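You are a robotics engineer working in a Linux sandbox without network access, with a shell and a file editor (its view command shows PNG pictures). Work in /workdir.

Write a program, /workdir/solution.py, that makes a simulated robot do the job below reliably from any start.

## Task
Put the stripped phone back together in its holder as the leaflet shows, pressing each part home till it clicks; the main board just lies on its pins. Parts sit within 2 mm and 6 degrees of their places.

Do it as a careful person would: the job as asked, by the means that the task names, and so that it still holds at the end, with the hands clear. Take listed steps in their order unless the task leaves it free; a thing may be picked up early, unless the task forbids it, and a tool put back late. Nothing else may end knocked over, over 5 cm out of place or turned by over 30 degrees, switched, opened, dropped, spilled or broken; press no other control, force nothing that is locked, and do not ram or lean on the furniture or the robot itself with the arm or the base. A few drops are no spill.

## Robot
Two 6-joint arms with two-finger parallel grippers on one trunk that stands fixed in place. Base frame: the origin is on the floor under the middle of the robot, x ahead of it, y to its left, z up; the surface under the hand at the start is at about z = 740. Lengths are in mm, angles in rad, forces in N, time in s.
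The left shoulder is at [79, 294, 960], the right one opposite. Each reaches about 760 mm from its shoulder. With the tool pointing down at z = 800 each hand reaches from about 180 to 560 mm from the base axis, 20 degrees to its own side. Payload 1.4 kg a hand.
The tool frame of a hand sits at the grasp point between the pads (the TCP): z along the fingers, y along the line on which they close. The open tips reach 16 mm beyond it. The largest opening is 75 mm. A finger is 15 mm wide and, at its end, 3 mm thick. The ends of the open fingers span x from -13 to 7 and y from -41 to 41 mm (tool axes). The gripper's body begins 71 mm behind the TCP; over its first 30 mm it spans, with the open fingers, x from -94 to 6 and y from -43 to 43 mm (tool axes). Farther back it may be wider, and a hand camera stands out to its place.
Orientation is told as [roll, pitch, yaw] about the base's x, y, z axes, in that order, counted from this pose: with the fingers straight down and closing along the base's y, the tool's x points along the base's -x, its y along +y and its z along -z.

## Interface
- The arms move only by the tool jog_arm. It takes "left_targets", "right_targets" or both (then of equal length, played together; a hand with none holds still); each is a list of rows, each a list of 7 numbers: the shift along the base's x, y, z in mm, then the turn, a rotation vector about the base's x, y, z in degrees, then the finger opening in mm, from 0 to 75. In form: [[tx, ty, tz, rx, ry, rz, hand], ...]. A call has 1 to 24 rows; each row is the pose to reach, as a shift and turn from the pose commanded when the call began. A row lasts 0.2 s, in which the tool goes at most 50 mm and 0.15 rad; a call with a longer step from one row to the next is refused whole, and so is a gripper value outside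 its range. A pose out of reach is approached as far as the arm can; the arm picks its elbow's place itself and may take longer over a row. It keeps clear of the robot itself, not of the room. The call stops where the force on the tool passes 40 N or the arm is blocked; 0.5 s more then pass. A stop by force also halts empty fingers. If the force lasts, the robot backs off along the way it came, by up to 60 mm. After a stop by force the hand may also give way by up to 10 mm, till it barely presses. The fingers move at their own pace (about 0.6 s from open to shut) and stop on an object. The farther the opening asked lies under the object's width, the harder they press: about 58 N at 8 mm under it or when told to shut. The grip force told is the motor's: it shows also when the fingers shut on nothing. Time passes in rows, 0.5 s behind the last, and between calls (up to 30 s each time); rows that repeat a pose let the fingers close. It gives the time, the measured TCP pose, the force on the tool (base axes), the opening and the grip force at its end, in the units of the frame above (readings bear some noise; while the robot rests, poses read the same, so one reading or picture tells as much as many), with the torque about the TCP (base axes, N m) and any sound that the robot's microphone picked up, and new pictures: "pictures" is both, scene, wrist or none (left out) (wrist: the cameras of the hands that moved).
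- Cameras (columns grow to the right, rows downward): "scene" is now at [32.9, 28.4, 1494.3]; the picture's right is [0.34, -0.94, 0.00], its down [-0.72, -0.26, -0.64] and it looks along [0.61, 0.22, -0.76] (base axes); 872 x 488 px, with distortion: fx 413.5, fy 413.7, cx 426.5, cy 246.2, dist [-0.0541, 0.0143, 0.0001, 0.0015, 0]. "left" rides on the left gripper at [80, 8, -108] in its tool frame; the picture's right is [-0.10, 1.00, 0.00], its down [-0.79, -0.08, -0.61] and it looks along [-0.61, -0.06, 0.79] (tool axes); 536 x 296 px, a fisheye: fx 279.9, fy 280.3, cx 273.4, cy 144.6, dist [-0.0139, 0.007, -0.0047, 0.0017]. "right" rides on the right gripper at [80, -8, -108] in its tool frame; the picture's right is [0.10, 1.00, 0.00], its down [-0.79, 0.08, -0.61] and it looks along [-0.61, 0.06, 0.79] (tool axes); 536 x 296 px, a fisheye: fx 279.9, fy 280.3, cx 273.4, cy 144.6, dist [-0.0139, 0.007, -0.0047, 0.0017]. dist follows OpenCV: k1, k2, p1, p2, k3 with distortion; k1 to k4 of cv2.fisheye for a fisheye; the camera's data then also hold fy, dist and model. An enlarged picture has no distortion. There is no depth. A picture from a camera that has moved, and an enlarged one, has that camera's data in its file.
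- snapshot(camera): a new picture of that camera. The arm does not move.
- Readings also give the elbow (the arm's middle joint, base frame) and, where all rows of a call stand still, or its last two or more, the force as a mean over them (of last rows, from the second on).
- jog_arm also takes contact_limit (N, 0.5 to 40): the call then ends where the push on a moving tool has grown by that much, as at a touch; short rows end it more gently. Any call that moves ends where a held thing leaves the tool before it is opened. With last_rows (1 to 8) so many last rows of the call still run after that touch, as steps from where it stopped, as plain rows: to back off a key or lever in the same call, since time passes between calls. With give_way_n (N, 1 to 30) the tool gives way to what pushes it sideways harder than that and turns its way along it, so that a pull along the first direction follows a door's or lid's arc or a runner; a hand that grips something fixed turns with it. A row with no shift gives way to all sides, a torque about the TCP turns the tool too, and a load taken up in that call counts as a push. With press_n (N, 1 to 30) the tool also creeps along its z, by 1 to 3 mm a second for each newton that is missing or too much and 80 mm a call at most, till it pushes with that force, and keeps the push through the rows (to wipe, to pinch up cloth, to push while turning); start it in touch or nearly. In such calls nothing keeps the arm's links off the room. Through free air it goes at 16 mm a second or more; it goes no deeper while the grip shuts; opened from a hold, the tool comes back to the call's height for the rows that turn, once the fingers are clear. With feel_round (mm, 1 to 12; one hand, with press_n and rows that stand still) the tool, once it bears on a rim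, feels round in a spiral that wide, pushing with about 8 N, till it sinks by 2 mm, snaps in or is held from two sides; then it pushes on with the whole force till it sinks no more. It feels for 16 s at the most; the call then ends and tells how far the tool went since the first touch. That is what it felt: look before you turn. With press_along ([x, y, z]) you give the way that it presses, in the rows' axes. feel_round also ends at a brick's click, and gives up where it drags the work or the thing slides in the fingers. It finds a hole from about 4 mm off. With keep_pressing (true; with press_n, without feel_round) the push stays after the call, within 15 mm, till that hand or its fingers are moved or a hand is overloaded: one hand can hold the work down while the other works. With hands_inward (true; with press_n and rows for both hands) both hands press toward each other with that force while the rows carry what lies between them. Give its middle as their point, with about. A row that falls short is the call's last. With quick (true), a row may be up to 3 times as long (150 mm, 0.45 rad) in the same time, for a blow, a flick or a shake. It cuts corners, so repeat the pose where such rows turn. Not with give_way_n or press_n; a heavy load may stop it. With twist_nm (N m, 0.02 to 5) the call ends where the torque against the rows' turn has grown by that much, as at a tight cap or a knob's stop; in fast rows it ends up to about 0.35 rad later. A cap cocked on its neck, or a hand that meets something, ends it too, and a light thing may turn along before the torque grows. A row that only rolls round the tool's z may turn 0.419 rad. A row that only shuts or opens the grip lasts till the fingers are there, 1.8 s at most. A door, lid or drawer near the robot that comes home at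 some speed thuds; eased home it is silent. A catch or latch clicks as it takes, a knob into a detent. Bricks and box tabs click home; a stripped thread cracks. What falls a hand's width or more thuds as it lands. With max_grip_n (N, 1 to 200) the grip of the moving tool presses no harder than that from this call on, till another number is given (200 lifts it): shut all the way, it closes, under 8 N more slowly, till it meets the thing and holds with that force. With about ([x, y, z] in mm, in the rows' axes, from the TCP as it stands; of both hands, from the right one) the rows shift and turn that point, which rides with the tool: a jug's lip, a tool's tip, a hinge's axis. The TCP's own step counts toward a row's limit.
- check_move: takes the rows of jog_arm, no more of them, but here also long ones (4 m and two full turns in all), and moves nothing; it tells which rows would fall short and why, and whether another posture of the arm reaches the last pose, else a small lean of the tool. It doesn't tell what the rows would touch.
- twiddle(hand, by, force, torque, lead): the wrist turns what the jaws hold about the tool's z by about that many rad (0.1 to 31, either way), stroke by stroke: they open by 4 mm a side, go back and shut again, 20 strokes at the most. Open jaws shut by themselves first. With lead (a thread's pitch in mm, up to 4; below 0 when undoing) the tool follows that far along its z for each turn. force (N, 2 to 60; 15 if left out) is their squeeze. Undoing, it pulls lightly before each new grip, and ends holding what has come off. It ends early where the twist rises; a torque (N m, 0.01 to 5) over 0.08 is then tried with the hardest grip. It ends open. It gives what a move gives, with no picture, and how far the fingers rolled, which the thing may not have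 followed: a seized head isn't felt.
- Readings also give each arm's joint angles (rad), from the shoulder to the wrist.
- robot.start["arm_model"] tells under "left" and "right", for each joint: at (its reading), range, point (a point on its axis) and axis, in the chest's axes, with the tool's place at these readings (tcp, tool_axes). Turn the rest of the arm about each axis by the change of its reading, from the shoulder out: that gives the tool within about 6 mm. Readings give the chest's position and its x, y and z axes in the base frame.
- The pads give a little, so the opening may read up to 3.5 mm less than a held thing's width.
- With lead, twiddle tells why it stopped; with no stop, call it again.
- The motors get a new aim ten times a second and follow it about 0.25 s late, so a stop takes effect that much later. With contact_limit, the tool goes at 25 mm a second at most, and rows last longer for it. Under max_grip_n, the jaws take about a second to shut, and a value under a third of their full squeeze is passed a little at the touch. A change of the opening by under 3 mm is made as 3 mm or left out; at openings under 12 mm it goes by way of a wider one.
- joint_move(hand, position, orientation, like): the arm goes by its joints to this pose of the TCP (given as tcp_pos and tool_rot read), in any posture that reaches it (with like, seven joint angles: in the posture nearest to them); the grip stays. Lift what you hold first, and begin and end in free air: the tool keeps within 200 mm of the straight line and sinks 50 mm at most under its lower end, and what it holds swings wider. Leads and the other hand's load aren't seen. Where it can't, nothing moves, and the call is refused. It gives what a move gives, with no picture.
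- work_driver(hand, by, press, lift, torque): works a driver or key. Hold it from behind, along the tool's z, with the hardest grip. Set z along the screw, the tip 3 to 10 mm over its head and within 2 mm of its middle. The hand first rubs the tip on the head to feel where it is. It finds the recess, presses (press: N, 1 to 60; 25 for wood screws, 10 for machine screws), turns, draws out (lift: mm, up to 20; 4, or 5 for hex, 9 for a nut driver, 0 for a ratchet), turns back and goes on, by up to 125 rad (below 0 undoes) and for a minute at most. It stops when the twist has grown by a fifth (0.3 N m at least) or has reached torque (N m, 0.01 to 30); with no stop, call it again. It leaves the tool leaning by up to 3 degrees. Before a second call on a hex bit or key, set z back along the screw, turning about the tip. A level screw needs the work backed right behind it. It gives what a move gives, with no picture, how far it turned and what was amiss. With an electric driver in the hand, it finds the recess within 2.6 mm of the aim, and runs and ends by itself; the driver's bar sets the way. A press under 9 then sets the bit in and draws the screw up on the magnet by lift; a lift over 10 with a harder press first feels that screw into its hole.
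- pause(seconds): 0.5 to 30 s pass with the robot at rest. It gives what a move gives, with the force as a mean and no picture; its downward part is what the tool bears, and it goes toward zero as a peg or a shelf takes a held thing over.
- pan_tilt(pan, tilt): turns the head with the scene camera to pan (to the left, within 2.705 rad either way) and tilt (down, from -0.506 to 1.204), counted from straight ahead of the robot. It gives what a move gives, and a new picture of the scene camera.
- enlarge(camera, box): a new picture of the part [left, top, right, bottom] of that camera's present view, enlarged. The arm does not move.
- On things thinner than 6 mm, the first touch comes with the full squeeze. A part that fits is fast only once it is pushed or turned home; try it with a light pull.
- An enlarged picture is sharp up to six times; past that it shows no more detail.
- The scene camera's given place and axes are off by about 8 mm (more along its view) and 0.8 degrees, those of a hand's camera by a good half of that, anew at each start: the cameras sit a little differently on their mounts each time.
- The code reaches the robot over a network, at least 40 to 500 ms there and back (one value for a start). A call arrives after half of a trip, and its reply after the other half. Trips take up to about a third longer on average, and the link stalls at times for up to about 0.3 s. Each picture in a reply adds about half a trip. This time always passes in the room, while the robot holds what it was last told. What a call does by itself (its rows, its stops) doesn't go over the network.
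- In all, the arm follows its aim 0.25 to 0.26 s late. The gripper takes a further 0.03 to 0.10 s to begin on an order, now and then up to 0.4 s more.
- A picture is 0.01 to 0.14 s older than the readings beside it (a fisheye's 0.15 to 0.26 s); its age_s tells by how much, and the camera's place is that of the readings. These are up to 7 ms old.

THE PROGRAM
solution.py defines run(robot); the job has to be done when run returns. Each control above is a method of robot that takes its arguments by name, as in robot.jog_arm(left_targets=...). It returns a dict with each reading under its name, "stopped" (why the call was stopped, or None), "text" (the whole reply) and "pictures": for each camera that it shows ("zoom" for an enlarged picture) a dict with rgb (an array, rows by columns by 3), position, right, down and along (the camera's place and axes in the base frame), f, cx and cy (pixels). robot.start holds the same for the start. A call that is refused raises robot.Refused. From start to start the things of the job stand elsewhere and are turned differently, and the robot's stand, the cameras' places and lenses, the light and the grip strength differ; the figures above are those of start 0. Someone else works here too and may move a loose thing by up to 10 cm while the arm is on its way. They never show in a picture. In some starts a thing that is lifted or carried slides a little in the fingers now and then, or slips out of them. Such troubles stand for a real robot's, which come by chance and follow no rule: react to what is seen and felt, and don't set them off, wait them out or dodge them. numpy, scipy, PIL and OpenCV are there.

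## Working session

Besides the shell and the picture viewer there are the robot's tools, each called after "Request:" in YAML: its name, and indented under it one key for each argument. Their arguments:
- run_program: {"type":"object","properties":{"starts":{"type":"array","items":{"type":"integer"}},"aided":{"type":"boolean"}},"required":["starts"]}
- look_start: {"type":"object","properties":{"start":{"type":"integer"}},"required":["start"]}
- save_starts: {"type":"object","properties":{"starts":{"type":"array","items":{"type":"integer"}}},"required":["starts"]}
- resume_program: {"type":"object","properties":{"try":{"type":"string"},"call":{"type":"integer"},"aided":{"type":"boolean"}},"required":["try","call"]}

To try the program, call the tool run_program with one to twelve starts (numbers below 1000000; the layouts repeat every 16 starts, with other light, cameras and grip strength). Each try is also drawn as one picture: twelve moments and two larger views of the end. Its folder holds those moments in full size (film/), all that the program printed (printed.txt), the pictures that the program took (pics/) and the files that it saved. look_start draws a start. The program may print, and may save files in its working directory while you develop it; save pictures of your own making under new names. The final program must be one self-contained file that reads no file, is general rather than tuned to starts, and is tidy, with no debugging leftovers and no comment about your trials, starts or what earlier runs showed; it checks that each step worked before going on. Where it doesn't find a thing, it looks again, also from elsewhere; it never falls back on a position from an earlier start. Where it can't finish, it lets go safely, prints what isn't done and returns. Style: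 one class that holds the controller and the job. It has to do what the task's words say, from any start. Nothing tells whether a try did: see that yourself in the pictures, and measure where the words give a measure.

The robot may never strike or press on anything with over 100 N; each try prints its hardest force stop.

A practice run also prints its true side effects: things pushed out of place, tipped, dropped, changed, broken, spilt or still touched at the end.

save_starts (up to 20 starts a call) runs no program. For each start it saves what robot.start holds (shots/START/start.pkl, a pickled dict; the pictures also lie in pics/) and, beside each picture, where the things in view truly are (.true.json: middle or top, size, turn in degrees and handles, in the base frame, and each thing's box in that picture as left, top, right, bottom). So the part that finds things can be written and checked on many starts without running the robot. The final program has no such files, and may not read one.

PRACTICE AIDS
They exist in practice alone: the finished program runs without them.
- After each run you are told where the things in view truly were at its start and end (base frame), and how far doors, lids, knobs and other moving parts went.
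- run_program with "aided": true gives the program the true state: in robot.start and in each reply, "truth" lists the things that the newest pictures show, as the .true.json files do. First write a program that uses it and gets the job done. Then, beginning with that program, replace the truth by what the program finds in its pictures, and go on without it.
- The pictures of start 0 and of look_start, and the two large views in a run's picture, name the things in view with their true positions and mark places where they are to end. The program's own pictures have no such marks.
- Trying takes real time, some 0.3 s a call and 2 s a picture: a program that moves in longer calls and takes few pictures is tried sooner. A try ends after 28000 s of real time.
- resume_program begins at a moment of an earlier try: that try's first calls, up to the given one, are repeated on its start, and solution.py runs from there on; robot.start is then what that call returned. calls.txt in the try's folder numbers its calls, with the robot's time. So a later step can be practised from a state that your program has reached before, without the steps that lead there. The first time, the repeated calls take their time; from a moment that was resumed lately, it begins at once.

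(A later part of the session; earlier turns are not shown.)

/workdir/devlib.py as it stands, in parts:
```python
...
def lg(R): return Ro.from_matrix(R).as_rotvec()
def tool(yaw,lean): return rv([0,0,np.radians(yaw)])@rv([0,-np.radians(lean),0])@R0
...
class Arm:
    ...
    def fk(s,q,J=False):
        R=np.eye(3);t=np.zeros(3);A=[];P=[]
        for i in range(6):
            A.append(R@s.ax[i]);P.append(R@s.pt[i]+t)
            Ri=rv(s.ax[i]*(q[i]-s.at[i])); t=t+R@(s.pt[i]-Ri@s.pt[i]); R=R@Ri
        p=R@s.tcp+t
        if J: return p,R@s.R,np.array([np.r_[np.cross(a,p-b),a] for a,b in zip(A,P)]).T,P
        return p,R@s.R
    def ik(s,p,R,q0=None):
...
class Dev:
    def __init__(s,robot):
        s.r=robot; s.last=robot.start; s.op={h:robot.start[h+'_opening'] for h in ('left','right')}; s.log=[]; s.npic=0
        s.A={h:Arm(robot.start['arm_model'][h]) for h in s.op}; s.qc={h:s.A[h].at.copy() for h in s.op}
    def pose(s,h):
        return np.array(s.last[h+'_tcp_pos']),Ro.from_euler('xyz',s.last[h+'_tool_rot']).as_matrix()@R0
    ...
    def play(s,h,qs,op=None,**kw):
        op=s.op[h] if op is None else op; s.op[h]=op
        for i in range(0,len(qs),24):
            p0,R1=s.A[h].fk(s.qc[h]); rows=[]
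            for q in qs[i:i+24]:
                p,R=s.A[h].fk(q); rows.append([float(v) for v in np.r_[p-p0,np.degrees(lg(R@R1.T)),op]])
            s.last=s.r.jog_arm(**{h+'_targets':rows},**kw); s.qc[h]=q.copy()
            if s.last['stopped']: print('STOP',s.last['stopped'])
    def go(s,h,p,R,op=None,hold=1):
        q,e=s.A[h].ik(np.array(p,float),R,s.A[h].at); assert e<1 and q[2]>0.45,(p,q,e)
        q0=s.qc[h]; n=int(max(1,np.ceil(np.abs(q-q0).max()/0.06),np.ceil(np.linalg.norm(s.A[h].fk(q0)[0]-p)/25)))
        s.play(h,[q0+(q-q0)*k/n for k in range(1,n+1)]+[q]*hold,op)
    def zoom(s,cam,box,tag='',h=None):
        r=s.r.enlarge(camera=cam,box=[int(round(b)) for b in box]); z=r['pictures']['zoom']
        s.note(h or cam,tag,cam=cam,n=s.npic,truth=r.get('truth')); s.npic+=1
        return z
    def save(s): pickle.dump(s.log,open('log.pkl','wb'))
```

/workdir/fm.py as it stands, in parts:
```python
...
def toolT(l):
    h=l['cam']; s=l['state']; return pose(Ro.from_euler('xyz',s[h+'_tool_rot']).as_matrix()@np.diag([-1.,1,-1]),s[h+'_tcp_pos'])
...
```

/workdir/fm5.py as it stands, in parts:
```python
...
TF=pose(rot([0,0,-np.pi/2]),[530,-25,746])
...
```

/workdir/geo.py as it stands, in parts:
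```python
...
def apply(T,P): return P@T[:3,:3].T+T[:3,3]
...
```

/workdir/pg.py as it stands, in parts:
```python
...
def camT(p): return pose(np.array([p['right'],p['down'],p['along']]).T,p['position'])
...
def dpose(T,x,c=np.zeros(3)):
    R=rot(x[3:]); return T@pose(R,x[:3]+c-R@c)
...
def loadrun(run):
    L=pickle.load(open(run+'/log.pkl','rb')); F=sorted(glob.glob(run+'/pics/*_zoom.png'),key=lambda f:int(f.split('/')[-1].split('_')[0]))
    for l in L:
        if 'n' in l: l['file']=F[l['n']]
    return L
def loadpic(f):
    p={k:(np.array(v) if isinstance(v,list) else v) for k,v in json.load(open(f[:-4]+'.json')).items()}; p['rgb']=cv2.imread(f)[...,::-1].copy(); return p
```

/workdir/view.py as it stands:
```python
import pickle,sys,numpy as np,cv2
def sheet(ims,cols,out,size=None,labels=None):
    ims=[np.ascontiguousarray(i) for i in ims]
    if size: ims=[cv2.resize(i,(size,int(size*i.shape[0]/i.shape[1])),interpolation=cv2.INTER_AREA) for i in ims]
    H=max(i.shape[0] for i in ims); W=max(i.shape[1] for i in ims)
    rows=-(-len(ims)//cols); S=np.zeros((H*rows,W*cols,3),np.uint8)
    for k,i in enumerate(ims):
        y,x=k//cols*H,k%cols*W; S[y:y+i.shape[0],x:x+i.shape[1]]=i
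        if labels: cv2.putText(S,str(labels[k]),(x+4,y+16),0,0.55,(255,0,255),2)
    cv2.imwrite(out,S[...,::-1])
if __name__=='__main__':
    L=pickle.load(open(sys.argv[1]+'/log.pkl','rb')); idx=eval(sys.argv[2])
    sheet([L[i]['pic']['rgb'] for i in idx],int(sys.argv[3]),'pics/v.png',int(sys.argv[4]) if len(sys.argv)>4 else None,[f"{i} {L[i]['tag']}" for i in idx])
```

```bash
cd /workdir && cat > cal2.py <<'EOF'
from fm5 import *
import devlib as dl
par,Ts=pickle.load(open('fm5.pkl','rb')); k=0
for run in ['runs/006_start0','runs/006_start3']:
    st=int(run.split('start')[1]); A=dl.Arm(pickle.load(open(f'shots/{st}/start.pkl','rb'))['arm_model']['right']); O=[]
    for l in loadrun(run):
        if l['tag']!='geo': continue
        p=loadpic(l['file']); O.append((l['q'],inv(toolT(l))@camT(p),Ts[k],l['qc'],l['state'])); k+=1
    M=O[0][1]
    def res(x,use):
        x=x*use; r=[]
        for q,_,T,qc,_ in O:
            p,R=A.fk(q+x[:6]+x[24:30]*np.tanh((qc-q)/.003)); E=inv(dpose(TF,x[12:18]))@dpose(pose(R,p)@M,x[6:12])@T
            c=inv(T)[:3,3]*[1,1,0]+[0,0,30]
            r.append(np.r_[apply(E,c)-c,dl.lg(E[:3,:3])*200])
        return np.array(r)
    sd=np.r_[[.04]*6,[4]*3,[.008]*3,[.5,.5,1.5,.001,.001,.005],[.02]*6,[.005]*6,[.02]*6]
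    use=np.zeros(36); use[list(range(18))+list(range(24,30))]=1
    x=least_squares(lambda x:np.r_[res(x*sd,use).ravel()/.5,x],np.zeros(36),loss='soft_l1').x*sd
    print(x[:6]*1e3,x[6:9],x[9:12]*1e3,x[12:15],x[24:30]*1e3)
    for o,r in zip(O,res(x,use)): print(o[0],r,o[1][:3,3],(np.array(o[4]['right_joint angles'])[[0,1,3,4,5,6]]-o[0])*1e3)
EOF
python3 cal2.py
```

```text
[-1.99  5.26  5.15 -7.43  1.71  2.13] [-5.17 -1.58 -4.3 ] [-9.4  -0.79  1.57] [-0.17  0.23  0.87] [-3.38 -1.54 -0.54 -0.65 -1.47 -0.56]
[0.3  1.   1.06 0.9  1.09 1.91] [ 0.06  0.02 -0.18 -0.21  0.37 -0.14] [  80.21   -7.25 -107.06] [ 0.38  0.07 -0.58 -0.01 -0.65 -0.54]
[0.3  1.01 1.06 0.91 1.09 1.91] [ 0.14 -0.05 -0.06  0.12  0.2   0.26] [  80.05   -7.34 -106.8 ] [ 0.44 -1.8   3.97 -5.    0.08  1.81]
[0.33 0.91 1.34 0.75 1.09 1.94] [ 0.02  0.09 -0.15  0.1   0.37 -0.38] [  80.1    -6.76 -107.04] [ 0.83  2.19 -3.57  3.49 -0.05 -0.79]
[0.33 0.9  1.35 0.74 1.09 1.95] [ 0.04  0.12 -0.17  0.17  0.4  -0.15] [  80.12   -6.82 -106.99] [-0.07  1.06 -2.37  2.88  0.35 -0.56]
[0.36 0.79 1.53 0.67 1.1  1.97] [-0.11 -0.2  -0.03  0.02  0.55  0.18] [  80.1    -6.98 -107.01] [ 0.46  1.66 -1.03  1.69  0.68  0.27]
[0.36 0.79 1.53 0.67 1.1  1.97] [-0.05 -0.23  0.   -0.32  0.52  0.06] [  80.09   -7.08 -107.  ] [ 0.38  0.29 -1.78  1.78  0.82 -1.31]
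[0.42 1.   0.95 1.08 1.22 1.85] [-0.42  0.09  0.21 -0.53  0.84  0.07] [  80.28   -7.36 -107.35] [ 1.31 -2.66  2.14 -2.66  0.66  0.44]
[0.42 1.   0.95 1.08 1.22 1.85] [-0.5   0.06 -0.2   0.53  0.39  0.44] [  80.24   -7.28 -107.25] [-0.13 -0.53  0.79  1.93  0.64  1.25]
[0.2  0.95 1.35 0.68 0.82 1.85] [ 0.14 -0.23  0.13 -0.21 -0.75 -0.36] [  79.8    -6.85 -107.  ] [-0.78  0.91 -2.71  3.45 -0.12 -1.11]
[0.2  0.95 1.35 0.68 0.82 1.85] [-0.13 -0.2  -0.16 -0.06 -0.49 -0.21] [  79.64   -7.28 -107.2 ] [-0.82 -0.42  0.29  0.24  0.82  0.26]
[0.48 1.1  0.63 1.39 1.56 1.54] [ 0.22 -0.25  0.25 -0.47 -0.04  0.26] [  80.35   -7.24 -107.03] [-0.7  -2.47  5.42 -3.94 -0.14  1.07]
[0.48 1.11 0.62 1.39 1.56 1.54] [-0.15  0.11 -0.    0.21  0.1   0.41] [  80.2    -7.06 -107.15] [ 0.94  1.78 -3.04  2.32 -1.07  0.8 ]
[0.58 0.92 1.01 0.95 1.75 0.57] [ 0.26  0.17  0.3   0.08 -0.2  -0.04] [  79.52   -7.14 -107.27] [ 1.46  0.71 -2.42  1.18  1.82  0.87]
[0.58 0.92 1.01 0.95 1.75 0.56] [ 0.2   0.02  0.43 -0.1  -0.39 -0.18] [  79.46   -7.15 -107.33] [ 0.11  1.23 -2.62  1.92  0.62  0.17]
[0.57 0.93 1.02 0.76 1.83 0.51] [-0.35  0.23 -0.23  1.03 -0.25 -0.33] [  79.28   -7.22 -106.96] [-0.36  1.44 -3.88  3.13 -0.66  0.91]
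[0.57 0.93 1.02 0.76 1.83 0.51] [-0.42  0.32 -0.23  1.09 -0.18 -0.42] [  79.36   -7.22 -107.01] [ 0.18  1.17 -3.39  3.05 -0.43  1.41]
[0.57 0.93 1.02 0.86 1.77 0.54] [-0.05  0.11 -0.05  0.56 -0.41 -0.33] [  79.43   -7.1  -106.86] [-0.67  2.26 -3.87  2.72 -1.3  -0.13]
[0.58 0.93 1.02 0.86 1.77 0.54] [-1.04 -0.29  0.29  0.41 -0.39  0.08] [  79.41   -7.12 -106.95] [ 0.11  1.39 -2.41  1.15 -1.09 -1.26]
[ 0.58  0.84  1.21  0.82  1.43 -0.43] [-0.13 -0.38  0.64 -0.56  0.09  0.25] [  79.19   -7.93 -107.04] [ 0.14  1.26 -1.46  1.86  1.43  0.31]
[ 0.58  0.84  1.21  0.82  1.43 -0.44] [ 2.33  0.09  0.53 -1.98  2.62  1.13] [  79.07   -8.25 -106.92] [ 0.66  1.65 -1.79  1.81  0.73 -1.34]
[ 0.53  0.96  0.93  0.99  1.21 -0.99] [ 0.41  0.01 -0.36 -0.59  0.37 -0.02] [  79.45   -8.53 -106.82] [ 0.7  -0.38 -0.87  0.22 -0.46 -0.03]
[ 0.53  0.97  0.93  1.    1.21 -1.  ] [-0.02 -0.   -0.34 -0.53  0.25  0.32] [  79.74   -8.5  -107.2 ] [-1.03 -0.19  1.34 -1.38 -0.39  0.13]
[0.57 0.98 0.76 1.23 1.66 0.56] [ 0.29  0.11  0.35 -0.34 -0.42 -0.06] [  79.37   -7.18 -107.26] [-0.22  0.75 -0.99  0.34 -0.14  0.39]
[0.57 0.98 0.77 1.23 1.65 0.56] [ 0.13  0.17 -0.04  0.37 -0.24 -0.19] [  79.33   -7.26 -107.28] [-0.1   1.57 -2.59  1.86  0.92 -0.35]
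[0.43 0.72 1.53 0.79 1.27 2.01] [-0.01  0.15 -0.29  1.21 -0.2   0.06] [  80.19   -7.3  -107.33] [ 0.42  0.96  1.83 -2.19 -1.73  1.33]
[0.43 0.71 1.53 0.79 1.27 2.01] [-0.01  0.06 -0.13  0.14  0.12  0.06] [  80.42   -7.26 -106.95] [ 1.11  1.3  -0.53 -0.25 -0.29 -0.33]
[ -6.42  23.85 -23.93  51.05   7.8   11.65] [ -0.04   1.68 -12.91] [-4.32  6.9   5.72] [ 0.21 -4.54 -0.26] [-3.81 -1.2   0.91 -1.13 -1.16 -1.06]
[0.31 1.01 1.06 0.91 1.1  1.91] [ 0.02  0.09 -0.62  1.29  0.18  0.12] [  79.24   -7.51 -105.24] [-1.11  1.63 -1.41  1.34 -1.71  1.01]
[0.31 1.02 1.04 0.91 1.09 1.91] [-0.17 -0.   -0.27  1.28  0.35  0.1 ] [  78.96   -7.83 -105.04] [ 1.17 -1.05  0.46  1.33  0.85  1.23]
[0.33 0.9  1.35 0.74 1.09 1.94] [ 0.24 -0.13 -0.18  0.14  0.31  0.03] [  79.05   -7.72 -104.81] [ 0.83 -0.75  0.62 -0.74  1.51  2.37]
[0.33 0.9  1.35 0.74 1.09 1.94] [ 0.26 -0.   -0.24  0.18  0.09  0.08] [  79.19   -7.77 -105.09] [ 0.12 -0.6   1.71 -0.43  0.25  1.86]
[0.36 0.8  1.51 0.68 1.1  1.97] [-0.07  0.16 -0.06  0.22  0.16 -0.26] [  79.15   -7.75 -105.35] [ 0.48  0.97 -1.66  3.56 -0.84 -0.46]
[0.36 0.8  1.52 0.67 1.1  1.98] [-0.11 -0.05  0.06 -0.22  0.39  0.05] [  79.12   -7.6  -105.17] [ 0.16 -0.35 -0.08  1.46 -0.09  0.52]
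[0.42 1.   0.96 1.08 1.22 1.85] [-0.69 -0.37 -0.05  0.24  0.85  0.1 ] [  79.22   -7.68 -105.16] [ 0.1  -0.9   1.39 -2.32  0.86  0.89]
[0.42 1.   0.95 1.08 1.22 1.85] [-0.72 -0.05 -0.04  1.01  0.95  0.2 ] [  78.91   -7.54 -105.16] [ 1.13 -0.56 -2.2   0.29  0.72 -0.38]
[0.2  0.96 1.34 0.7  0.83 1.84] [ 0.09  0.05 -0.15 -0.06 -0.62  0.24] [  78.61   -7.95 -105.06] [ 0.65 -1.59  3.24 -3.19 -0.57  0.32]
[0.2  0.95 1.34 0.69 0.83 1.84] [ 0.13 -0.11 -0.31 -0.07 -0.52  0.21] [  78.79   -7.66 -104.99] [ 0.93 -1.62  2.05  0.08  0.34  2.14]
[0.48 1.1  0.64 1.38 1.55 1.54] [ 0.56 -0.32 -0.17 -0.34  0.09 -0.08] [  79.26   -7.33 -105.39] [ 0.09 -1.63  2.01 -2.55  0.94 -0.31]
[0.48 1.1  0.64 1.38 1.56 1.54] [ 0.68 -0.4  -0.   -0.12  0.05  0.35] [  79.58   -7.32 -105.53] [-0.15 -0.91  3.38 -2.45  0.01  2.6 ]
[0.58 0.93 1.   0.96 1.75 0.57] [ 0.07  0.03  0.47  0.41 -0.86 -0.2 ] [  78.74   -6.93 -105.72] [-0.38  0.62  1.16  0.76 -0.92 -1.55]
[0.58 0.93 1.01 0.95 1.75 0.57] [ 0.21 -0.1   0.63 -0.01 -0.66 -0.14] [  78.76   -6.71 -105.73] [-0.12 -0.02 -1.38  1.51 -0.09 -0.34]
[0.57 0.93 1.01 0.76 1.83 0.51] [-0.73  0.18  0.03  0.89 -0.12 -0.28] [  79.35   -6.65 -105.89] [-0.08 -0.52  0.75 -1.02  0.91  0.16]
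[0.57 0.93 1.01 0.76 1.83 0.51] [-0.61  0.15  0.01  0.79 -0.16 -0.13] [  78.98   -6.58 -105.78] [ 0.25 -0.66  0.61 -0.71  1.01  0.96]
[0.57 0.93 1.01 0.85 1.77 0.53] [ 0.07  0.45 -0.13 -0.01  0.13 -0.3 ] [  79.2    -6.57 -105.51] [ 0.74 -0.53  3.63 -1.82  1.77  0.11]
[0.57 0.93 1.02 0.86 1.77 0.54] [ 0.45  0.53 -0.14  0.02 -0.1  -0.48] [  78.97   -6.73 -105.38] [ 0.83  0.66  0.61 -1.09  0.39  0.48]
[ 0.58  0.84  1.2   0.82  1.43 -0.43] [-0.14 -0.27 -0.11 -1.13  1.54 -0.22] [  77.88   -7.17 -105.46] [ 0.86  0.32 -0.56  1.55  0.08 -0.66]
[ 0.57  0.84  1.21  0.82  1.43 -0.44] [ 0.22 -0.4   1.49 -0.52 -0.72 -0.47] [  78.09   -7.23 -105.43] [-0.6   0.1   1.98 -0.61  1.02 -0.41]
[ 0.53  0.96  0.94  0.99  1.21 -0.99] [ 5.49 -1.22  1.01 -0.96  5.89  1.56] [  78.04   -7.8  -105.4 ] [ 0.03  0.72 -1.51  1.63 -1.77 -1.19]
[ 0.53  0.96  0.93  0.99  1.21 -0.99] [ 4.06  0.62 -8.61 -2.59 16.29  2.91] [  78.09   -7.66 -105.32] [ 0.37 -0.96  0.02 -0.54 -1.5  -2.05]
[0.56 0.98 0.77 1.22 1.65 0.56] [-0.47  0.42  0.12  0.41 -0.21 -0.1 ] [  78.61   -6.73 -105.98] [ 0.28  2.37 -4.31  4.26 -0.11 -0.31]
[0.57 0.98 0.77 1.22 1.65 0.56] [-0.23 -0.09 -0.02  0.8  -0.32 -0.08] [  78.53   -6.77 -105.43] [-0.11  0.78 -3.94  0.86  0.27 -0.82]
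[0.43 0.72 1.52 0.79 1.27 2.01] [-0.37  0.07  0.62 -0.45  0.14 -0.32] [  79.3    -7.73 -105.21] [ 0.15 -0.1   1.25 -2.38  0.58  0.47]
[0.43 0.72 1.52 0.79 1.27 2.01] [-0.2  -0.17  0.5  -0.55  0.11  0.38] [  79.09   -7.68 -105.16] [ 0.36  0.33  0.7  -0.35  0.66  1.48]
```

```bash
cd /workdir && cat > e5.py <<'EOF'
def run(robot):
    D=Dev(robot)
    T={t['name']:t for t in robot.start['truth']} if 'truth' in robot.start else {}
    D.go('left',[280,350,960],tool(0,0)); D.go('right',[280,-400,960],tool(0,0))
    r=robot.pan_tilt(pan=-0.05,tilt=0.97); p=r['pictures']['scene']
    for t in r.get('truth',[]): T[t['name']]=t
    print(list(T), T[list(T)[0]])
    def px(P):
        d=np.array(P)-p['position']; return np.array([d@p['right'],d@p['down']])/(d@p['along'])*p['f']+[p['cx'],p['cy']]
    mid=lambda n:np.array([t for k,t in T.items() if n in k][0]['middle'])
    c=px(mid('job board'))
    for dx,w in [(0,300),(-70,170),(70,170)]:
        D.zoom('scene',[c[0]+dx-w/2,c[1]-w*.28,c[0]+dx+w/2,c[1]+w*.28],'scene',h='left')
    def over(h,P,cands,z=825):
        for y,l in cands:
            pp=np.r_[P[:2],z]+tool(y,l)@[0,0,-8]*[1,1,0]
            q,e=D.A[h].ik(pp,tool(y,l),D.A[h].at)
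            if e<.5 and q[2]>.6 and abs(q[5])<1.95: D.go(h,pp,tool(y,l),hold=2); return True
        print('none',h,P)
    for h,s,names in [('left',1,['motor','main board','cover','camera','shield']),('right',-1,['loudspeaker','port','earpiece','battery'])]:
        W=[163,20,383,240]
        D.go(h,[450,s*200,900],tool(s*60,-25))
        over(h,np.array([470,-260 if s<0 else 130]),[(s*y,-28) for y in(70,60,50,40,30)],850)
        for op in (75,45,20):
            D.play(h,[D.qc[h]]*5,op); D.zoom(h,[183,70,373,260],'fing')
        D.play(h,[D.qc[h]]*2,75)
        for n in names:
            if over(h,mid(n),[(s*y,l) for l in(-28,-34) for y in(90,75,60,45)]): D.zoom(h,W if n in('cover',) else [193,45,353,205],n)
        if over(h,mid('frame'),[(s*y,l) for l in(-28,-34) for y in(90,75,60,45)],850): D.zoom(h,W,'frame')
        D.go(h,[450,s*200,900],tool(s*30,0))
        for n in names:
            if over(h,mid(n),[(0,l) for l in(5,10,15,20,25,30)],820): D.zoom(h,[163,0,383,220] if n in('cover',) else [193,0,353,160],'A'+n)
        D.go(h,[400,s*200,900],tool(0,0)); D.go(h,[280,s*380,960],tool(0,0))
    D.save()
EOF
cat devlib.py e5.py > solution.py
```

```text
(no output)
```

Request:
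run_program:
  starts: [0,1,2,3,4,5]
  aided: true

```text
start 0: the program crashed; ended at 6 s after 3 calls; force stops 0; side effects: none; picture: runs/008_start0/film.png
truly, at the start (base frame, mm): main board middle [464.0, 155.0, 756.0], turned -80.0 degrees; processor shield middle [535.0, 80.0, 756.0], turned -58.0 degrees; camera unit middle [595.0, 80.0, 758.0], turned -108.0 degrees; earpiece unit middle [600.0, -130.0, 757.0], turned -78.0 degrees; charging port unit middle [540.0, -133.0, 757.0], turned -160.0 degrees; loudspeaker unit middle [480.0, -130.0, 757.0], turned -65.0 degrees; vibration motor middle [475.0, 80.0, 757.0], turned -90.0 degrees; slim battery middle [560.0, -210.0, 757.0], turned -106.0 degrees; back cover middle [578.0, 165.0, 751.0], turned -90.0 degrees; clamped phone frame middle [530.0, -25.0, 765.0], turned -90.0 degrees; beige job board middle [530.0, -25.0, 748.0], turned -90.0 degrees
truly, at the end (base frame, mm): main board middle [464.0, 155.0, 756.0], turned -80.0 degrees; processor shield middle [535.0, 80.0, 756.0], turned -58.0 degrees; camera unit middle [595.0, 80.0, 758.0], turned -108.0 degrees; earpiece unit middle [600.0, -130.0, 757.0], turned -78.0 degrees; charging port unit middle [540.0, -133.0, 757.0], turned -160.0 degrees; loudspeaker unit middle [480.0, -130.0, 757.0], turned -65.0 degrees; vibration motor middle [475.0, 80.0, 757.0], turned -90.0 degrees; slim battery middle [560.0, -210.0, 757.0], turned -106.0 degrees; back cover middle [578.0, 165.0, 751.0], turned -90.0 degrees
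['main board', 'processor shield', 'camera unit', 'earpiece unit', 'charging port unit', 'loudspeaker unit', 'vibration motor', 'slim battery', 'back cover', 'clamped phone frame', 'beige job board'] {'name': 'main board', 'centre': [464.0, 155.0, 756.0], 'size': [48.0, 22.0, 4.0], 'yaw': -80.0, 'tilt': 0, 'foot_top_z': [754.0, 758.0]}
Traceback (most recent call last):
  File "solution.py", line 67, in run
    c=px(mid('job board'))
         ~~~^^^^^^^^^^^^^
  File "solution.py", line 66, in <lambda>
    mid=lambda n:np.array([t for k,t in T.items() if n in k][0]['middle'])
                          ~~~~~~~~~~~~~~~~~~~~~~~~~~~~~~~~~~~~~^^^^^^^^^^
KeyError: 'middle'

start 1: the program crashed; ended at 0 s after 1 calls; force stops 0; side effects: none; picture: runs/008_start1/film.png
truly, at the start (base frame, mm): main board middle [464.0, 155.0, 756.0], turned -80.0 degrees; processor shield middle [535.0, 80.0, 756.0], turned -58.0 degrees; camera unit middle [595.0, 80.0, 758.0], turned -108.0 degrees; earpiece unit middle [600.0, -130.0, 757.0], turned -78.0 degrees; charging port unit middle [540.0, -133.0, 757.0], turned -160.0 degrees; loudspeaker unit middle [480.0, -130.0, 757.0], turned -65.0 degrees; vibration motor middle [475.0, 80.0, 757.0], turned -90.0 degrees; slim battery middle [560.0, -210.0, 757.0], turned -106.0 degrees; back cover middle [578.0, 165.0, 751.0], turned -90.0 degrees; clamped phone frame middle [530.0, -25.0, 765.0], turned -90.0 degrees; beige job board middle [530.0, -25.0, 748.0], turned -90.0 degrees
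truly, at the end (base frame, mm): main board middle [464.0, 155.0, 756.0], turned -80.0 degrees; processor shield middle [535.0, 80.0, 756.0], turned -58.0 degrees; camera unit middle [595.0, 80.0, 758.0], turned -108.0 degrees; earpiece unit middle [600.0, -130.0, 757.0], turned -78.0 degrees; charging port unit middle [540.0, -133.0, 757.0], turned -160.0 degrees; loudspeaker unit middle [480.0, -130.0, 757.0], turned -65.0 degrees; vibration motor middle [475.0, 80.0, 757.0], turned -90.0 degrees; slim battery middle [560.0, -210.0, 757.0], turned -106.0 degrees; back cover middle [578.0, 165.0, 751.0], turned -90.0 degrees; clamped phone frame middle [530.0, -25.0, 765.0], turned -90.0 degrees; beige job board middle [530.0, -25.0, 748.0], turned -90.0 degrees
Traceback (most recent call last):
  File "solution.py", line 60, in run
    D.go('left',[280,350,960],tool(0,0)); D.go('right',[280,-400,960],tool(0,0))
    ~~~~^^^^^^^^^^^^^^^^^^^^^^^^^^^^^^^^
  File "solution.py", line 51, in go
    s.play(h,[q0+(q-q0)*k/n for k in range(1,n+1)]+[q]*hold,op)
    ~~~~~~^^^^^^^^^^^^^^^^^^^^^^^^^^^^^^^^^^^^^^^^^^^^^^^^^^^^^
  File "solution.py", line 46, in play
    s.last=s.r.jog_arm(**{h+'_targets':rows},**kw); s.qc[h]=q.copy()
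           ~~~~~~~~~~~^^^^^^^^^^^^^^^^^^^^^^^^^^^^
Refused: 75.2 is not a number from 0 to 75

start 2: the program crashed; ended at 7 s after 3 calls; force stops 0; side effects: none; picture: runs/008_start2/film.png
truly, at the start (base frame, mm): main board middle [464.0, 155.0, 756.0], turned -80.0 degrees; processor shield middle [535.0, 80.0, 756.0], turned -58.0 degrees; camera unit middle [595.0, 80.0, 758.0], turned -108.0 degrees; earpiece unit middle [600.0, -130.0, 757.0], turned -78.0 degrees; charging port unit middle [540.0, -133.0, 757.0], turned -160.0 degrees; loudspeaker unit middle [480.0, -130.0, 757.0], turned -65.0 degrees; vibration motor middle [475.0, 80.0, 757.0], turned -90.0 degrees; slim battery middle [560.0, -210.0, 757.0], turned -106.0 degrees; back cover middle [578.0, 165.0, 751.0], turned -90.0 degrees; clamped phone frame middle [530.0, -25.0, 765.0], turned -90.0 degrees; beige job board middle [530.0, -25.0, 748.0], turned -90.0 degrees
truly, at the end (base frame, mm): main board middle [464.0, 155.0, 756.0], turned -80.0 degrees; processor shield middle [535.0, 80.0, 756.0], turned -58.0 degrees; camera unit middle [595.0, 80.0, 758.0], turned -108.0 degrees; earpiece unit middle [600.0, -130.0, 757.0], turned -78.0 degrees; charging port unit middle [540.0, -133.0, 757.0], turned -160.0 degrees; loudspeaker unit middle [480.0, -130.0, 757.0], turned -65.0 degrees; vibration motor middle [475.0, 80.0, 757.0], turned -90.0 degrees; slim battery middle [560.0, -210.0, 757.0], turned -106.0 degrees; back cover middle [578.0, 165.0, 751.0], turned -90.0 degrees
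['main board', 'processor shield', 'camera unit', 'earpiece unit', 'charging port unit', 'loudspeaker unit', 'vibration motor', 'slim battery', 'back cover', 'clamped phone frame', 'beige job board'] {'name': 'main board', 'centre': [464.0, 155.0, 756.0], 'size': [48.0, 22.0, 4.0], 'yaw': -80.0, 'tilt': 0, 'foot_top_z': [754.0, 758.0]}
Traceback (most recent call last):
  File "solution.py", line 67, in run
    c=px(mid('job board'))
         ~~~^^^^^^^^^^^^^
  File "solution.py", line 66, in <lambda>
    mid=lambda n:np.array([t for k,t in T.items() if n in k][0]['middle'])
                          ~~~~~~~~~~~~~~~~~~~~~~~~~~~~~~~~~~~~~^^^^^^^^^^
KeyError: 'middle'

start 3: the program crashed; ended at 6 s after 3 calls; force stops 0; side effects: none; picture: runs/008_start3/film.png
truly, at the start (base frame, mm): main board middle [464.0, 155.0, 756.0], turned -80.0 degrees; processor shield middle [535.0, 80.0, 756.0], turned -58.0 degrees; camera unit middle [595.0, 80.0, 758.0], turned -108.0 degrees; earpiece unit middle [600.0, -130.0, 757.0], turned -78.0 degrees; charging port unit middle [540.0, -133.0, 757.0], turned -160.0 degrees; loudspeaker unit middle [480.0, -130.0, 757.0], turned -65.0 degrees; vibration motor middle [475.0, 80.0, 757.0], turned -90.0 degrees; slim battery middle [560.0, -210.0, 757.0], turned -106.0 degrees; back cover middle [578.0, 165.0, 751.0], turned -90.0 degrees; clamped phone frame middle [530.0, -25.0, 765.0], turned -90.0 degrees; beige job board middle [530.0, -25.0, 748.0], turned -90.0 degrees
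truly, at the end (base frame, mm): main board middle [464.0, 155.0, 756.0], turned -80.0 degrees; processor shield middle [535.0, 80.0, 756.0], turned -58.0 degrees; camera unit middle [595.0, 80.0, 758.0], turned -108.0 degrees; earpiece unit middle [600.0, -130.0, 757.0], turned -78.0 degrees; charging port unit middle [540.0, -133.0, 757.0], turned -160.0 degrees; loudspeaker unit middle [480.0, -130.0, 757.0], turned -65.0 degrees; vibration motor middle [475.0, 80.0, 757.0], turned -90.0 degrees; slim battery middle [560.0, -210.0, 757.0], turned -106.0 degrees; back cover middle [578.0, 165.0, 751.0], turned -90.0 degrees
['main board', 'processor shield', 'camera unit', 'earpiece unit', 'charging port unit', 'loudspeaker unit', 'vibration motor', 'slim battery', 'back cover', 'clamped phone frame', 'beige job board'] {'name': 'main board', 'centre': [464.0, 155.0, 756.0], 'size': [48.0, 22.0, 4.0], 'yaw': -80.0, 'tilt': 0, 'foot_top_z': [754.0, 758.0]}
Traceback (most recent call last):
  File "solution.py", line 67, in run
    c=px(mid('job board'))
         ~~~^^^^^^^^^^^^^
  File "solution.py", line 66, in <lambda>
    mid=lambda n:np.array([t for k,t in T.items() if n in k][0]['middle'])
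                          ~~~~~~~~~~~~~~~~~~~~~~~~~~~~~~~~~~~~~^^^^^^^^^^
KeyError: 'middle'

start 4: the program crashed; ended at 6 s after 3 calls; force stops 0; side effects: none; picture: runs/008_start4/film.png
truly, at the start (base frame, mm): main board middle [464.0, 155.0, 756.0], turned -80.0 degrees; processor shield middle [535.0, 80.0, 756.0], turned -58.0 degrees; camera unit middle [595.0, 80.0, 758.0], turned -108.0 degrees; earpiece unit middle [600.0, -130.0, 757.0], turned -78.0 degrees; charging port unit middle [540.0, -133.0, 757.0], turned -160.0 degrees; loudspeaker unit middle [480.0, -130.0, 757.0], turned -65.0 degrees; vibration motor middle [475.0, 80.0, 757.0], turned -90.0 degrees; slim battery middle [560.0, -210.0, 757.0], turned -106.0 degrees; back cover middle [578.0, 165.0, 751.0], turned -90.0 degrees; clamped phone frame middle [530.0, -25.0, 765.0], turned -90.0 degrees; beige job board middle [530.0, -25.0, 748.0], turned -90.0 degrees
truly, at the end (base frame, mm): main board middle [464.0, 155.0, 756.0], turned -80.0 degrees; processor shield middle [535.0, 80.0, 756.0], turned -58.0 degrees; camera unit middle [595.0, 80.0, 758.0], turned -108.0 degrees; earpiece unit middle [600.0, -130.0, 757.0], turned -78.0 degrees; charging port unit middle [540.0, -133.0, 757.0], turned -160.0 degrees; loudspeaker unit middle [480.0, -130.0, 757.0], turned -65.0 degrees; vibration motor middle [475.0, 80.0, 757.0], turned -90.0 degrees; slim battery middle [560.0, -210.0, 757.0], turned -106.0 degrees; back cover middle [578.0, 165.0, 751.0], turned -90.0 degrees
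['main board', 'processor shield', 'camera unit', 'earpiece unit', 'charging port unit', 'loudspeaker unit', 'vibration motor', 'slim battery', 'back cover', 'clamped phone frame', 'beige job board'] {'name': 'main board', 'centre': [464.0, 155.0, 756.0], 'size': [48.0, 22.0, 4.0], 'yaw': -80.0, 'tilt': 0, 'foot_top_z': [754.0, 758.0]}
Traceback (most recent call last):
  File "solution.py", line 67, in run
    c=px(mid('job board'))
         ~~~^^^^^^^^^^^^^
  File "solution.py", line 66, in <lambda>
    mid=lambda n:np.array([t for k,t in T.items() if n in k][0]['middle'])
                          ~~~~~~~~~~~~~~~~~~~~~~~~~~~~~~~~~~~~~^^^^^^^^^^
KeyError: 'middle'

start 5: the program crashed; ended at 0 s after 1 calls; force stops 0; side effects: none; picture: runs/008_start5/film.png
truly, at the start (base frame, mm): main board middle [464.0, 155.0, 756.0], turned -80.0 degrees; processor shield middle [535.0, 80.0, 756.0], turned -58.0 degrees; camera unit middle [595.0, 80.0, 758.0], turned -108.0 degrees; earpiece unit middle [600.0, -130.0, 757.0], turned -78.0 degrees; charging port unit middle [540.0, -133.0, 757.0], turned -160.0 degrees; loudspeaker unit middle [480.0, -130.0, 757.0], turned -65.0 degrees; vibration motor middle [475.0, 80.0, 757.0], turned -90.0 degrees; slim battery middle [560.0, -210.0, 757.0], turned -106.0 degrees; back cover middle [578.0, 165.0, 751.0], turned -90.0 degrees; clamped phone frame middle [530.0, -25.0, 765.0], turned -90.0 degrees; beige job board middle [530.0, -25.0, 748.0], turned -90.0 degrees
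truly, at the end (base frame, mm): main board middle [464.0, 155.0, 756.0], turned -80.0 degrees; processor shield middle [535.0, 80.0, 756.0], turned -58.0 degrees; camera unit middle [595.0, 80.0, 758.0], turned -108.0 degrees; earpiece unit middle [600.0, -130.0, 757.0], turned -78.0 degrees; charging port unit middle [540.0, -133.0, 757.0], turned -160.0 degrees; loudspeaker unit middle [480.0, -130.0, 757.0], turned -65.0 degrees; vibration motor middle [475.0, 80.0, 757.0], turned -90.0 degrees; slim battery middle [560.0, -210.0, 757.0], turned -106.0 degrees; back cover middle [578.0, 165.0, 751.0], turned -90.0 degrees; clamped phone frame middle [530.0, -25.0, 765.0], turned -90.0 degrees; beige job board middle [530.0, -25.0, 748.0], turned -90.0 degrees
Traceback (most recent call last):
  File "solution.py", line 60, in run
    D.go('left',[280,350,960],tool(0,0)); D.go('right',[280,-400,960],tool(0,0))
    ~~~~^^^^^^^^^^^^^^^^^^^^^^^^^^^^^^^^
  File "solution.py", line 51, in go
    s.play(h,[q0+(q-q0)*k/n for k in range(1,n+1)]+[q]*hold,op)
    ~~~~~~^^^^^^^^^^^^^^^^^^^^^^^^^^^^^^^^^^^^^^^^^^^^^^^^^^^^^
  File "solution.py", line 46, in play
    s.last=s.r.jog_arm(**{h+'_targets':rows},**kw); s.qc[h]=q.copy()
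           ~~~~~~~~~~~^^^^^^^^^^^^^^^^^^^^^^^^^^^^
Refused: 75.1 is not a number from 0 to 75
```

```bash
cd /workdir && rm -rf runs/008_* && sed -i "s/\['middle'\]/['centre']/" e5.py && sed -i "s/s.op={h:robot.start\[h+'_opening'\] for/s.op={h:min(75,robot.start[h+'_opening']) for/" devlib.py && cat devlib.py e5.py > solution.py
```

```text
(no output)
```

Request:
run_program:
  starts: [0,1,2,3,4]
  aided: true

```text
start 0: the program ran to its end; ended at 102 s after 64 calls; force stops 0; side effects: none; picture: runs/009_start0/film.png
truly, at the start (base frame, mm): main board middle [464.0, 155.0, 756.0], turned -80.0 degrees; processor shield middle [535.0, 80.0, 756.0], turned -58.0 degrees; camera unit middle [595.0, 80.0, 758.0], turned -108.0 degrees; earpiece unit middle [600.0, -130.0, 757.0], turned -78.0 degrees; charging port unit middle [540.0, -133.0, 757.0], turned -160.0 degrees; loudspeaker unit middle [480.0, -130.0, 757.0], turned -65.0 degrees; vibration motor middle [475.0, 80.0, 757.0], turned -90.0 degrees; slim battery middle [560.0, -210.0, 757.0], turned -106.0 degrees; back cover middle [578.0, 165.0, 751.0], turned -90.0 degrees; clamped phone frame middle [530.0, -25.0, 765.0], turned -90.0 degrees; beige job board middle [530.0, -25.0, 748.0], turned -90.0 degrees
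truly, at the end (base frame, mm): main board middle [464.0, 155.0, 756.0], turned -80.0 degrees; processor shield middle [535.0, 80.0, 756.0], turned -58.0 degrees; camera unit middle [595.0, 80.0, 758.0], turned -108.0 degrees; earpiece unit middle [600.0, -130.0, 757.0], turned -78.0 degrees; charging port unit middle [540.0, -133.0, 757.0], turned -160.0 degrees; loudspeaker unit middle [480.0, -130.0, 757.0], turned -65.0 degrees; vibration motor middle [475.0, 80.0, 757.0], turned -90.0 degrees; slim battery middle [560.0, -210.0, 757.0], turned -106.0 degrees; back cover middle [578.0, 165.0, 751.0], turned -90.0 degrees
['main board', 'processor shield', 'camera unit', 'earpiece unit', 'charging port unit', 'loudspeaker unit', 'vibration motor', 'slim battery', 'back cover', 'clamped phone frame', 'beige job board'] {'name': 'main board', 'centre': [464.0, 155.0, 756.0], 'size': [48.0, 22.0, 4.0], 'yaw': -80.0, 'tilt': 0, 'foot_top_z': [754.0, 758.0]}
none left [595.  80. 758.]
none left [530. -25. 765.]
none right [ 600. -130.  757.]

start 1: the program ran to its end; ended at 124 s after 64 calls; force stops 0; side effects: none; picture: runs/009_start1/film.png
truly, at the start (base frame, mm): main board middle [464.0, 155.0, 756.0], turned -80.0 degrees; processor shield middle [535.0, 80.0, 756.0], turned -58.0 degrees; camera unit middle [595.0, 80.0, 758.0], turned -108.0 degrees; earpiece unit middle [600.0, -130.0, 757.0], turned -78.0 degrees; charging port unit middle [540.0, -133.0, 757.0], turned -160.0 degrees; loudspeaker unit middle [480.0, -130.0, 757.0], turned -65.0 degrees; vibration motor middle [475.0, 80.0, 757.0], turned -90.0 degrees; slim battery middle [560.0, -210.0, 757.0], turned -106.0 degrees; back cover middle [578.0,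 165.0, 751.0], turned -90.0 degrees; clamped phone frame middle [530.0, -25.0, 765.0], turned -90.0 degrees; beige job board middle [530.0, -25.0, 748.0], turned -90.0 degrees
truly, at the end (base frame, mm): main board middle [464.0, 155.0, 756.0], turned -80.0 degrees; processor shield middle [535.0, 80.0, 756.0], turned -58.0 degrees; camera unit middle [595.0, 80.0, 758.0], turned -108.0 degrees; earpiece unit middle [600.0, -130.0, 757.0], turned -78.0 degrees; charging port unit middle [540.0, -133.0, 757.0], turned -160.0 degrees; loudspeaker unit middle [480.0, -130.0, 757.0], turned -65.0 degrees; vibration motor middle [475.0, 80.0, 757.0], turned -90.0 degrees; slim battery middle [560.0, -210.0, 757.0], turned -106.0 degrees; back cover middle [578.0, 165.0, 751.0], turned -90.0 degrees
['main board', 'processor shield', 'camera unit', 'earpiece unit', 'charging port unit', 'loudspeaker unit', 'vibration motor', 'slim battery', 'back cover', 'clamped phone frame', 'beige job board'] {'name': 'main board', 'centre': [464.0, 155.0, 756.0], 'size': [48.0, 22.0, 4.0], 'yaw': -80.0, 'tilt': 0, 'foot_top_z': [754.0, 758.0]}
none left [595.  80. 758.]
none left [530. -25. 765.]
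none right [ 600. -130.  757.]

start 2: the program ran to its end; ended at 131 s after 64 calls; force stops 0; side effects: none; picture: runs/009_start2/film.png
truly, at the start (base frame, mm): main board middle [464.0, 155.0, 756.0], turned -80.0 degrees; processor shield middle [535.0, 80.0, 756.0], turned -58.0 degrees; camera unit middle [595.0, 80.0, 758.0], turned -108.0 degrees; earpiece unit middle [600.0, -130.0, 757.0], turned -78.0 degrees; charging port unit middle [540.0, -133.0, 757.0], turned -160.0 degrees; loudspeaker unit middle [480.0, -130.0, 757.0], turned -65.0 degrees; vibration motor middle [475.0, 80.0, 757.0], turned -90.0 degrees; slim battery middle [560.0, -210.0, 757.0], turned -106.0 degrees; back cover middle [578.0, 165.0, 751.0], turned -90.0 degrees; clamped phone frame middle [530.0, -25.0, 765.0], turned -90.0 degrees; beige job board middle [530.0, -25.0, 748.0], turned -90.0 degrees
truly, at the end (base frame, mm): main board middle [464.0, 155.0, 756.0], turned -80.0 degrees; processor shield middle [535.0, 80.0, 756.0], turned -58.0 degrees; camera unit middle [595.0, 80.0, 758.0], turned -108.0 degrees; earpiece unit middle [600.0, -130.0, 757.0], turned -78.0 degrees; charging port unit middle [540.0, -133.0, 757.0], turned -160.0 degrees; loudspeaker unit middle [480.0, -130.0, 757.0], turned -65.0 degrees; vibration motor middle [475.0, 80.0, 757.0], turned -90.0 degrees; slim battery middle [560.0, -210.0, 757.0], turned -106.0 degrees; back cover middle [578.0, 165.0, 751.0], turned -90.0 degrees
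['main board', 'processor shield', 'camera unit', 'earpiece unit', 'charging port unit', 'loudspeaker unit', 'vibration motor', 'slim battery', 'back cover', 'clamped phone frame', 'beige job board'] {'name': 'main board', 'centre': [464.0, 155.0, 756.0], 'size': [48.0, 22.0, 4.0], 'yaw': -80.0, 'tilt': 0, 'foot_top_z': [754.0, 758.0]}
none left [595.  80. 758.]
none left [530. -25. 765.]
none right [ 600. -130.  757.]

start 3: the program ran to its end; ended at 100 s after 64 calls; force stops 0; side effects: none; picture: runs/009_start3/film.png
truly, at the start (base frame, mm): main board middle [464.0, 155.0, 756.0], turned -80.0 degrees; processor shield middle [535.0, 80.0, 756.0], turned -58.0 degrees; camera unit middle [595.0, 80.0, 758.0], turned -108.0 degrees; earpiece unit middle [600.0, -130.0, 757.0], turned -78.0 degrees; charging port unit middle [540.0, -133.0, 757.0], turned -160.0 degrees; loudspeaker unit middle [480.0, -130.0, 757.0], turned -65.0 degrees; vibration motor middle [475.0, 80.0, 757.0], turned -90.0 degrees; slim battery middle [560.0, -210.0, 757.0], turned -106.0 degrees; back cover middle [578.0, 165.0, 751.0], turned -90.0 degrees; clamped phone frame middle [530.0, -25.0, 765.0], turned -90.0 degrees; beige job board middle [530.0, -25.0, 748.0], turned -90.0 degrees
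truly, at the end (base frame, mm): main board middle [464.0, 155.0, 756.0], turned -80.0 degrees; processor shield middle [535.0, 80.0, 756.0], turned -58.0 degrees; camera unit middle [595.0, 80.0, 758.0], turned -108.0 degrees; earpiece unit middle [600.0, -130.0, 757.0], turned -78.0 degrees; charging port unit middle [540.0, -133.0, 757.0], turned -160.0 degrees; loudspeaker unit middle [480.0, -130.0, 757.0], turned -65.0 degrees; vibration motor middle [475.0, 80.0, 757.0], turned -90.0 degrees; slim battery middle [560.0, -210.0, 757.0], turned -106.0 degrees; back cover middle [578.0, 165.0, 751.0], turned -90.0 degrees
['main board', 'processor shield', 'camera unit', 'earpiece unit', 'charging port unit', 'loudspeaker unit', 'vibration motor', 'slim battery', 'back cover', 'clamped phone frame', 'beige job board'] {'name': 'main board', 'centre': [464.0, 155.0, 756.0], 'size': [48.0, 22.0, 4.0], 'yaw': -80.0, 'tilt': 0, 'foot_top_z': [754.0, 758.0]}
none left [595.  80. 758.]
none left [530. -25. 765.]
none right [ 600. -130.  757.]

start 4: the program ran to its end; ended at 110 s after 64 calls; force stops 0; side effects: none; picture: runs/009_start4/film.png
truly, at the start (base frame, mm): main board middle [464.0, 155.0, 756.0], turned -80.0 degrees; processor shield middle [535.0, 80.0, 756.0], turned -58.0 degrees; camera unit middle [595.0, 80.0, 758.0], turned -108.0 degrees; earpiece unit middle [600.0, -130.0, 757.0], turned -78.0 degrees; charging port unit middle [540.0, -133.0, 757.0], turned -160.0 degrees; loudspeaker unit middle [480.0, -130.0, 757.0], turned -65.0 degrees; vibration motor middle [475.0, 80.0, 757.0], turned -90.0 degrees; slim battery middle [560.0, -210.0, 757.0], turned -106.0 degrees; back cover middle [578.0,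 165.0, 751.0], turned -90.0 degrees; clamped phone frame middle [530.0, -25.0, 765.0], turned -90.0 degrees; beige job board middle [530.0, -25.0, 748.0], turned -90.0 degrees
truly, at the end (base frame, mm): main board middle [464.0, 155.0, 756.0], turned -80.0 degrees; processor shield middle [535.0, 80.0, 756.0], turned -58.0 degrees; camera unit middle [595.0, 80.0, 758.0], turned -108.0 degrees; earpiece unit middle [600.0, -130.0, 757.0], turned -78.0 degrees; charging port unit middle [540.0, -133.0, 757.0], turned -160.0 degrees; loudspeaker unit middle [480.0, -130.0, 757.0], turned -65.0 degrees; vibration motor middle [475.0, 80.0, 757.0], turned -90.0 degrees; slim battery middle [560.0, -210.0, 757.0], turned -106.0 degrees; back cover middle [578.0, 165.0, 751.0], turned -90.0 degrees
['main board', 'processor shield', 'camera unit', 'earpiece unit', 'charging port unit', 'loudspeaker unit', 'vibration motor', 'slim battery', 'back cover', 'clamped phone frame', 'beige job board'] {'name': 'main board', 'centre': [464.0, 155.0, 756.0], 'size': [48.0, 22.0, 4.0], 'yaw': -80.0, 'tilt': 0, 'foot_top_z': [754.0, 758.0]}
none left [595.  80. 758.]
none left [530. -25. 765.]
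none right [ 600. -130.  757.]
```

```bash
cd /workdir && python3 -c "
from pg import *
R=[loadrun(f'runs/009_start{s}') for s in range(5)]
print([(i,l['tag']) for i,l in enumerate(R[0])])
sheet([loadpic(L[i]['file'])['rgb'] for L in R[:4] for i in (0,1)],2,'pics/v.png')
sheet([loadpic(l['file'])['rgb'] for L in R[:2] for l in L if l['tag']=='fing'],6,'pics/v2.png',340)
sheet([loadpic(l['file'])['rgb'] for L in R for l in L if l['tag'] in ('motor','main board','cover','camera','shield','loudspeaker','port','earpiece','battery')],9,'pics/v3.png',230)
"
```

```text
[(0, 'scene'), (1, 'scene'), (2, 'scene'), (3, 'fing'), (4, 'fing'), (5, 'fing'), (6, 'motor'), (7, 'main board'), (8, 'cover'), (9, 'shield'), (10, 'Amotor'), (11, 'Amain board'), (12, 'Acover'), (13, 'Acamera'), (14, 'Ashield'), (15, 'fing'), (16, 'fing'), (17, 'fing'), (18, 'loudspeaker'), (19, 'port'), (20, 'battery'), (21, 'frame'), (22, 'Aloudspeaker'), (23, 'Aport'), (24, 'Aearpiece'), (25, 'Abattery')]
```

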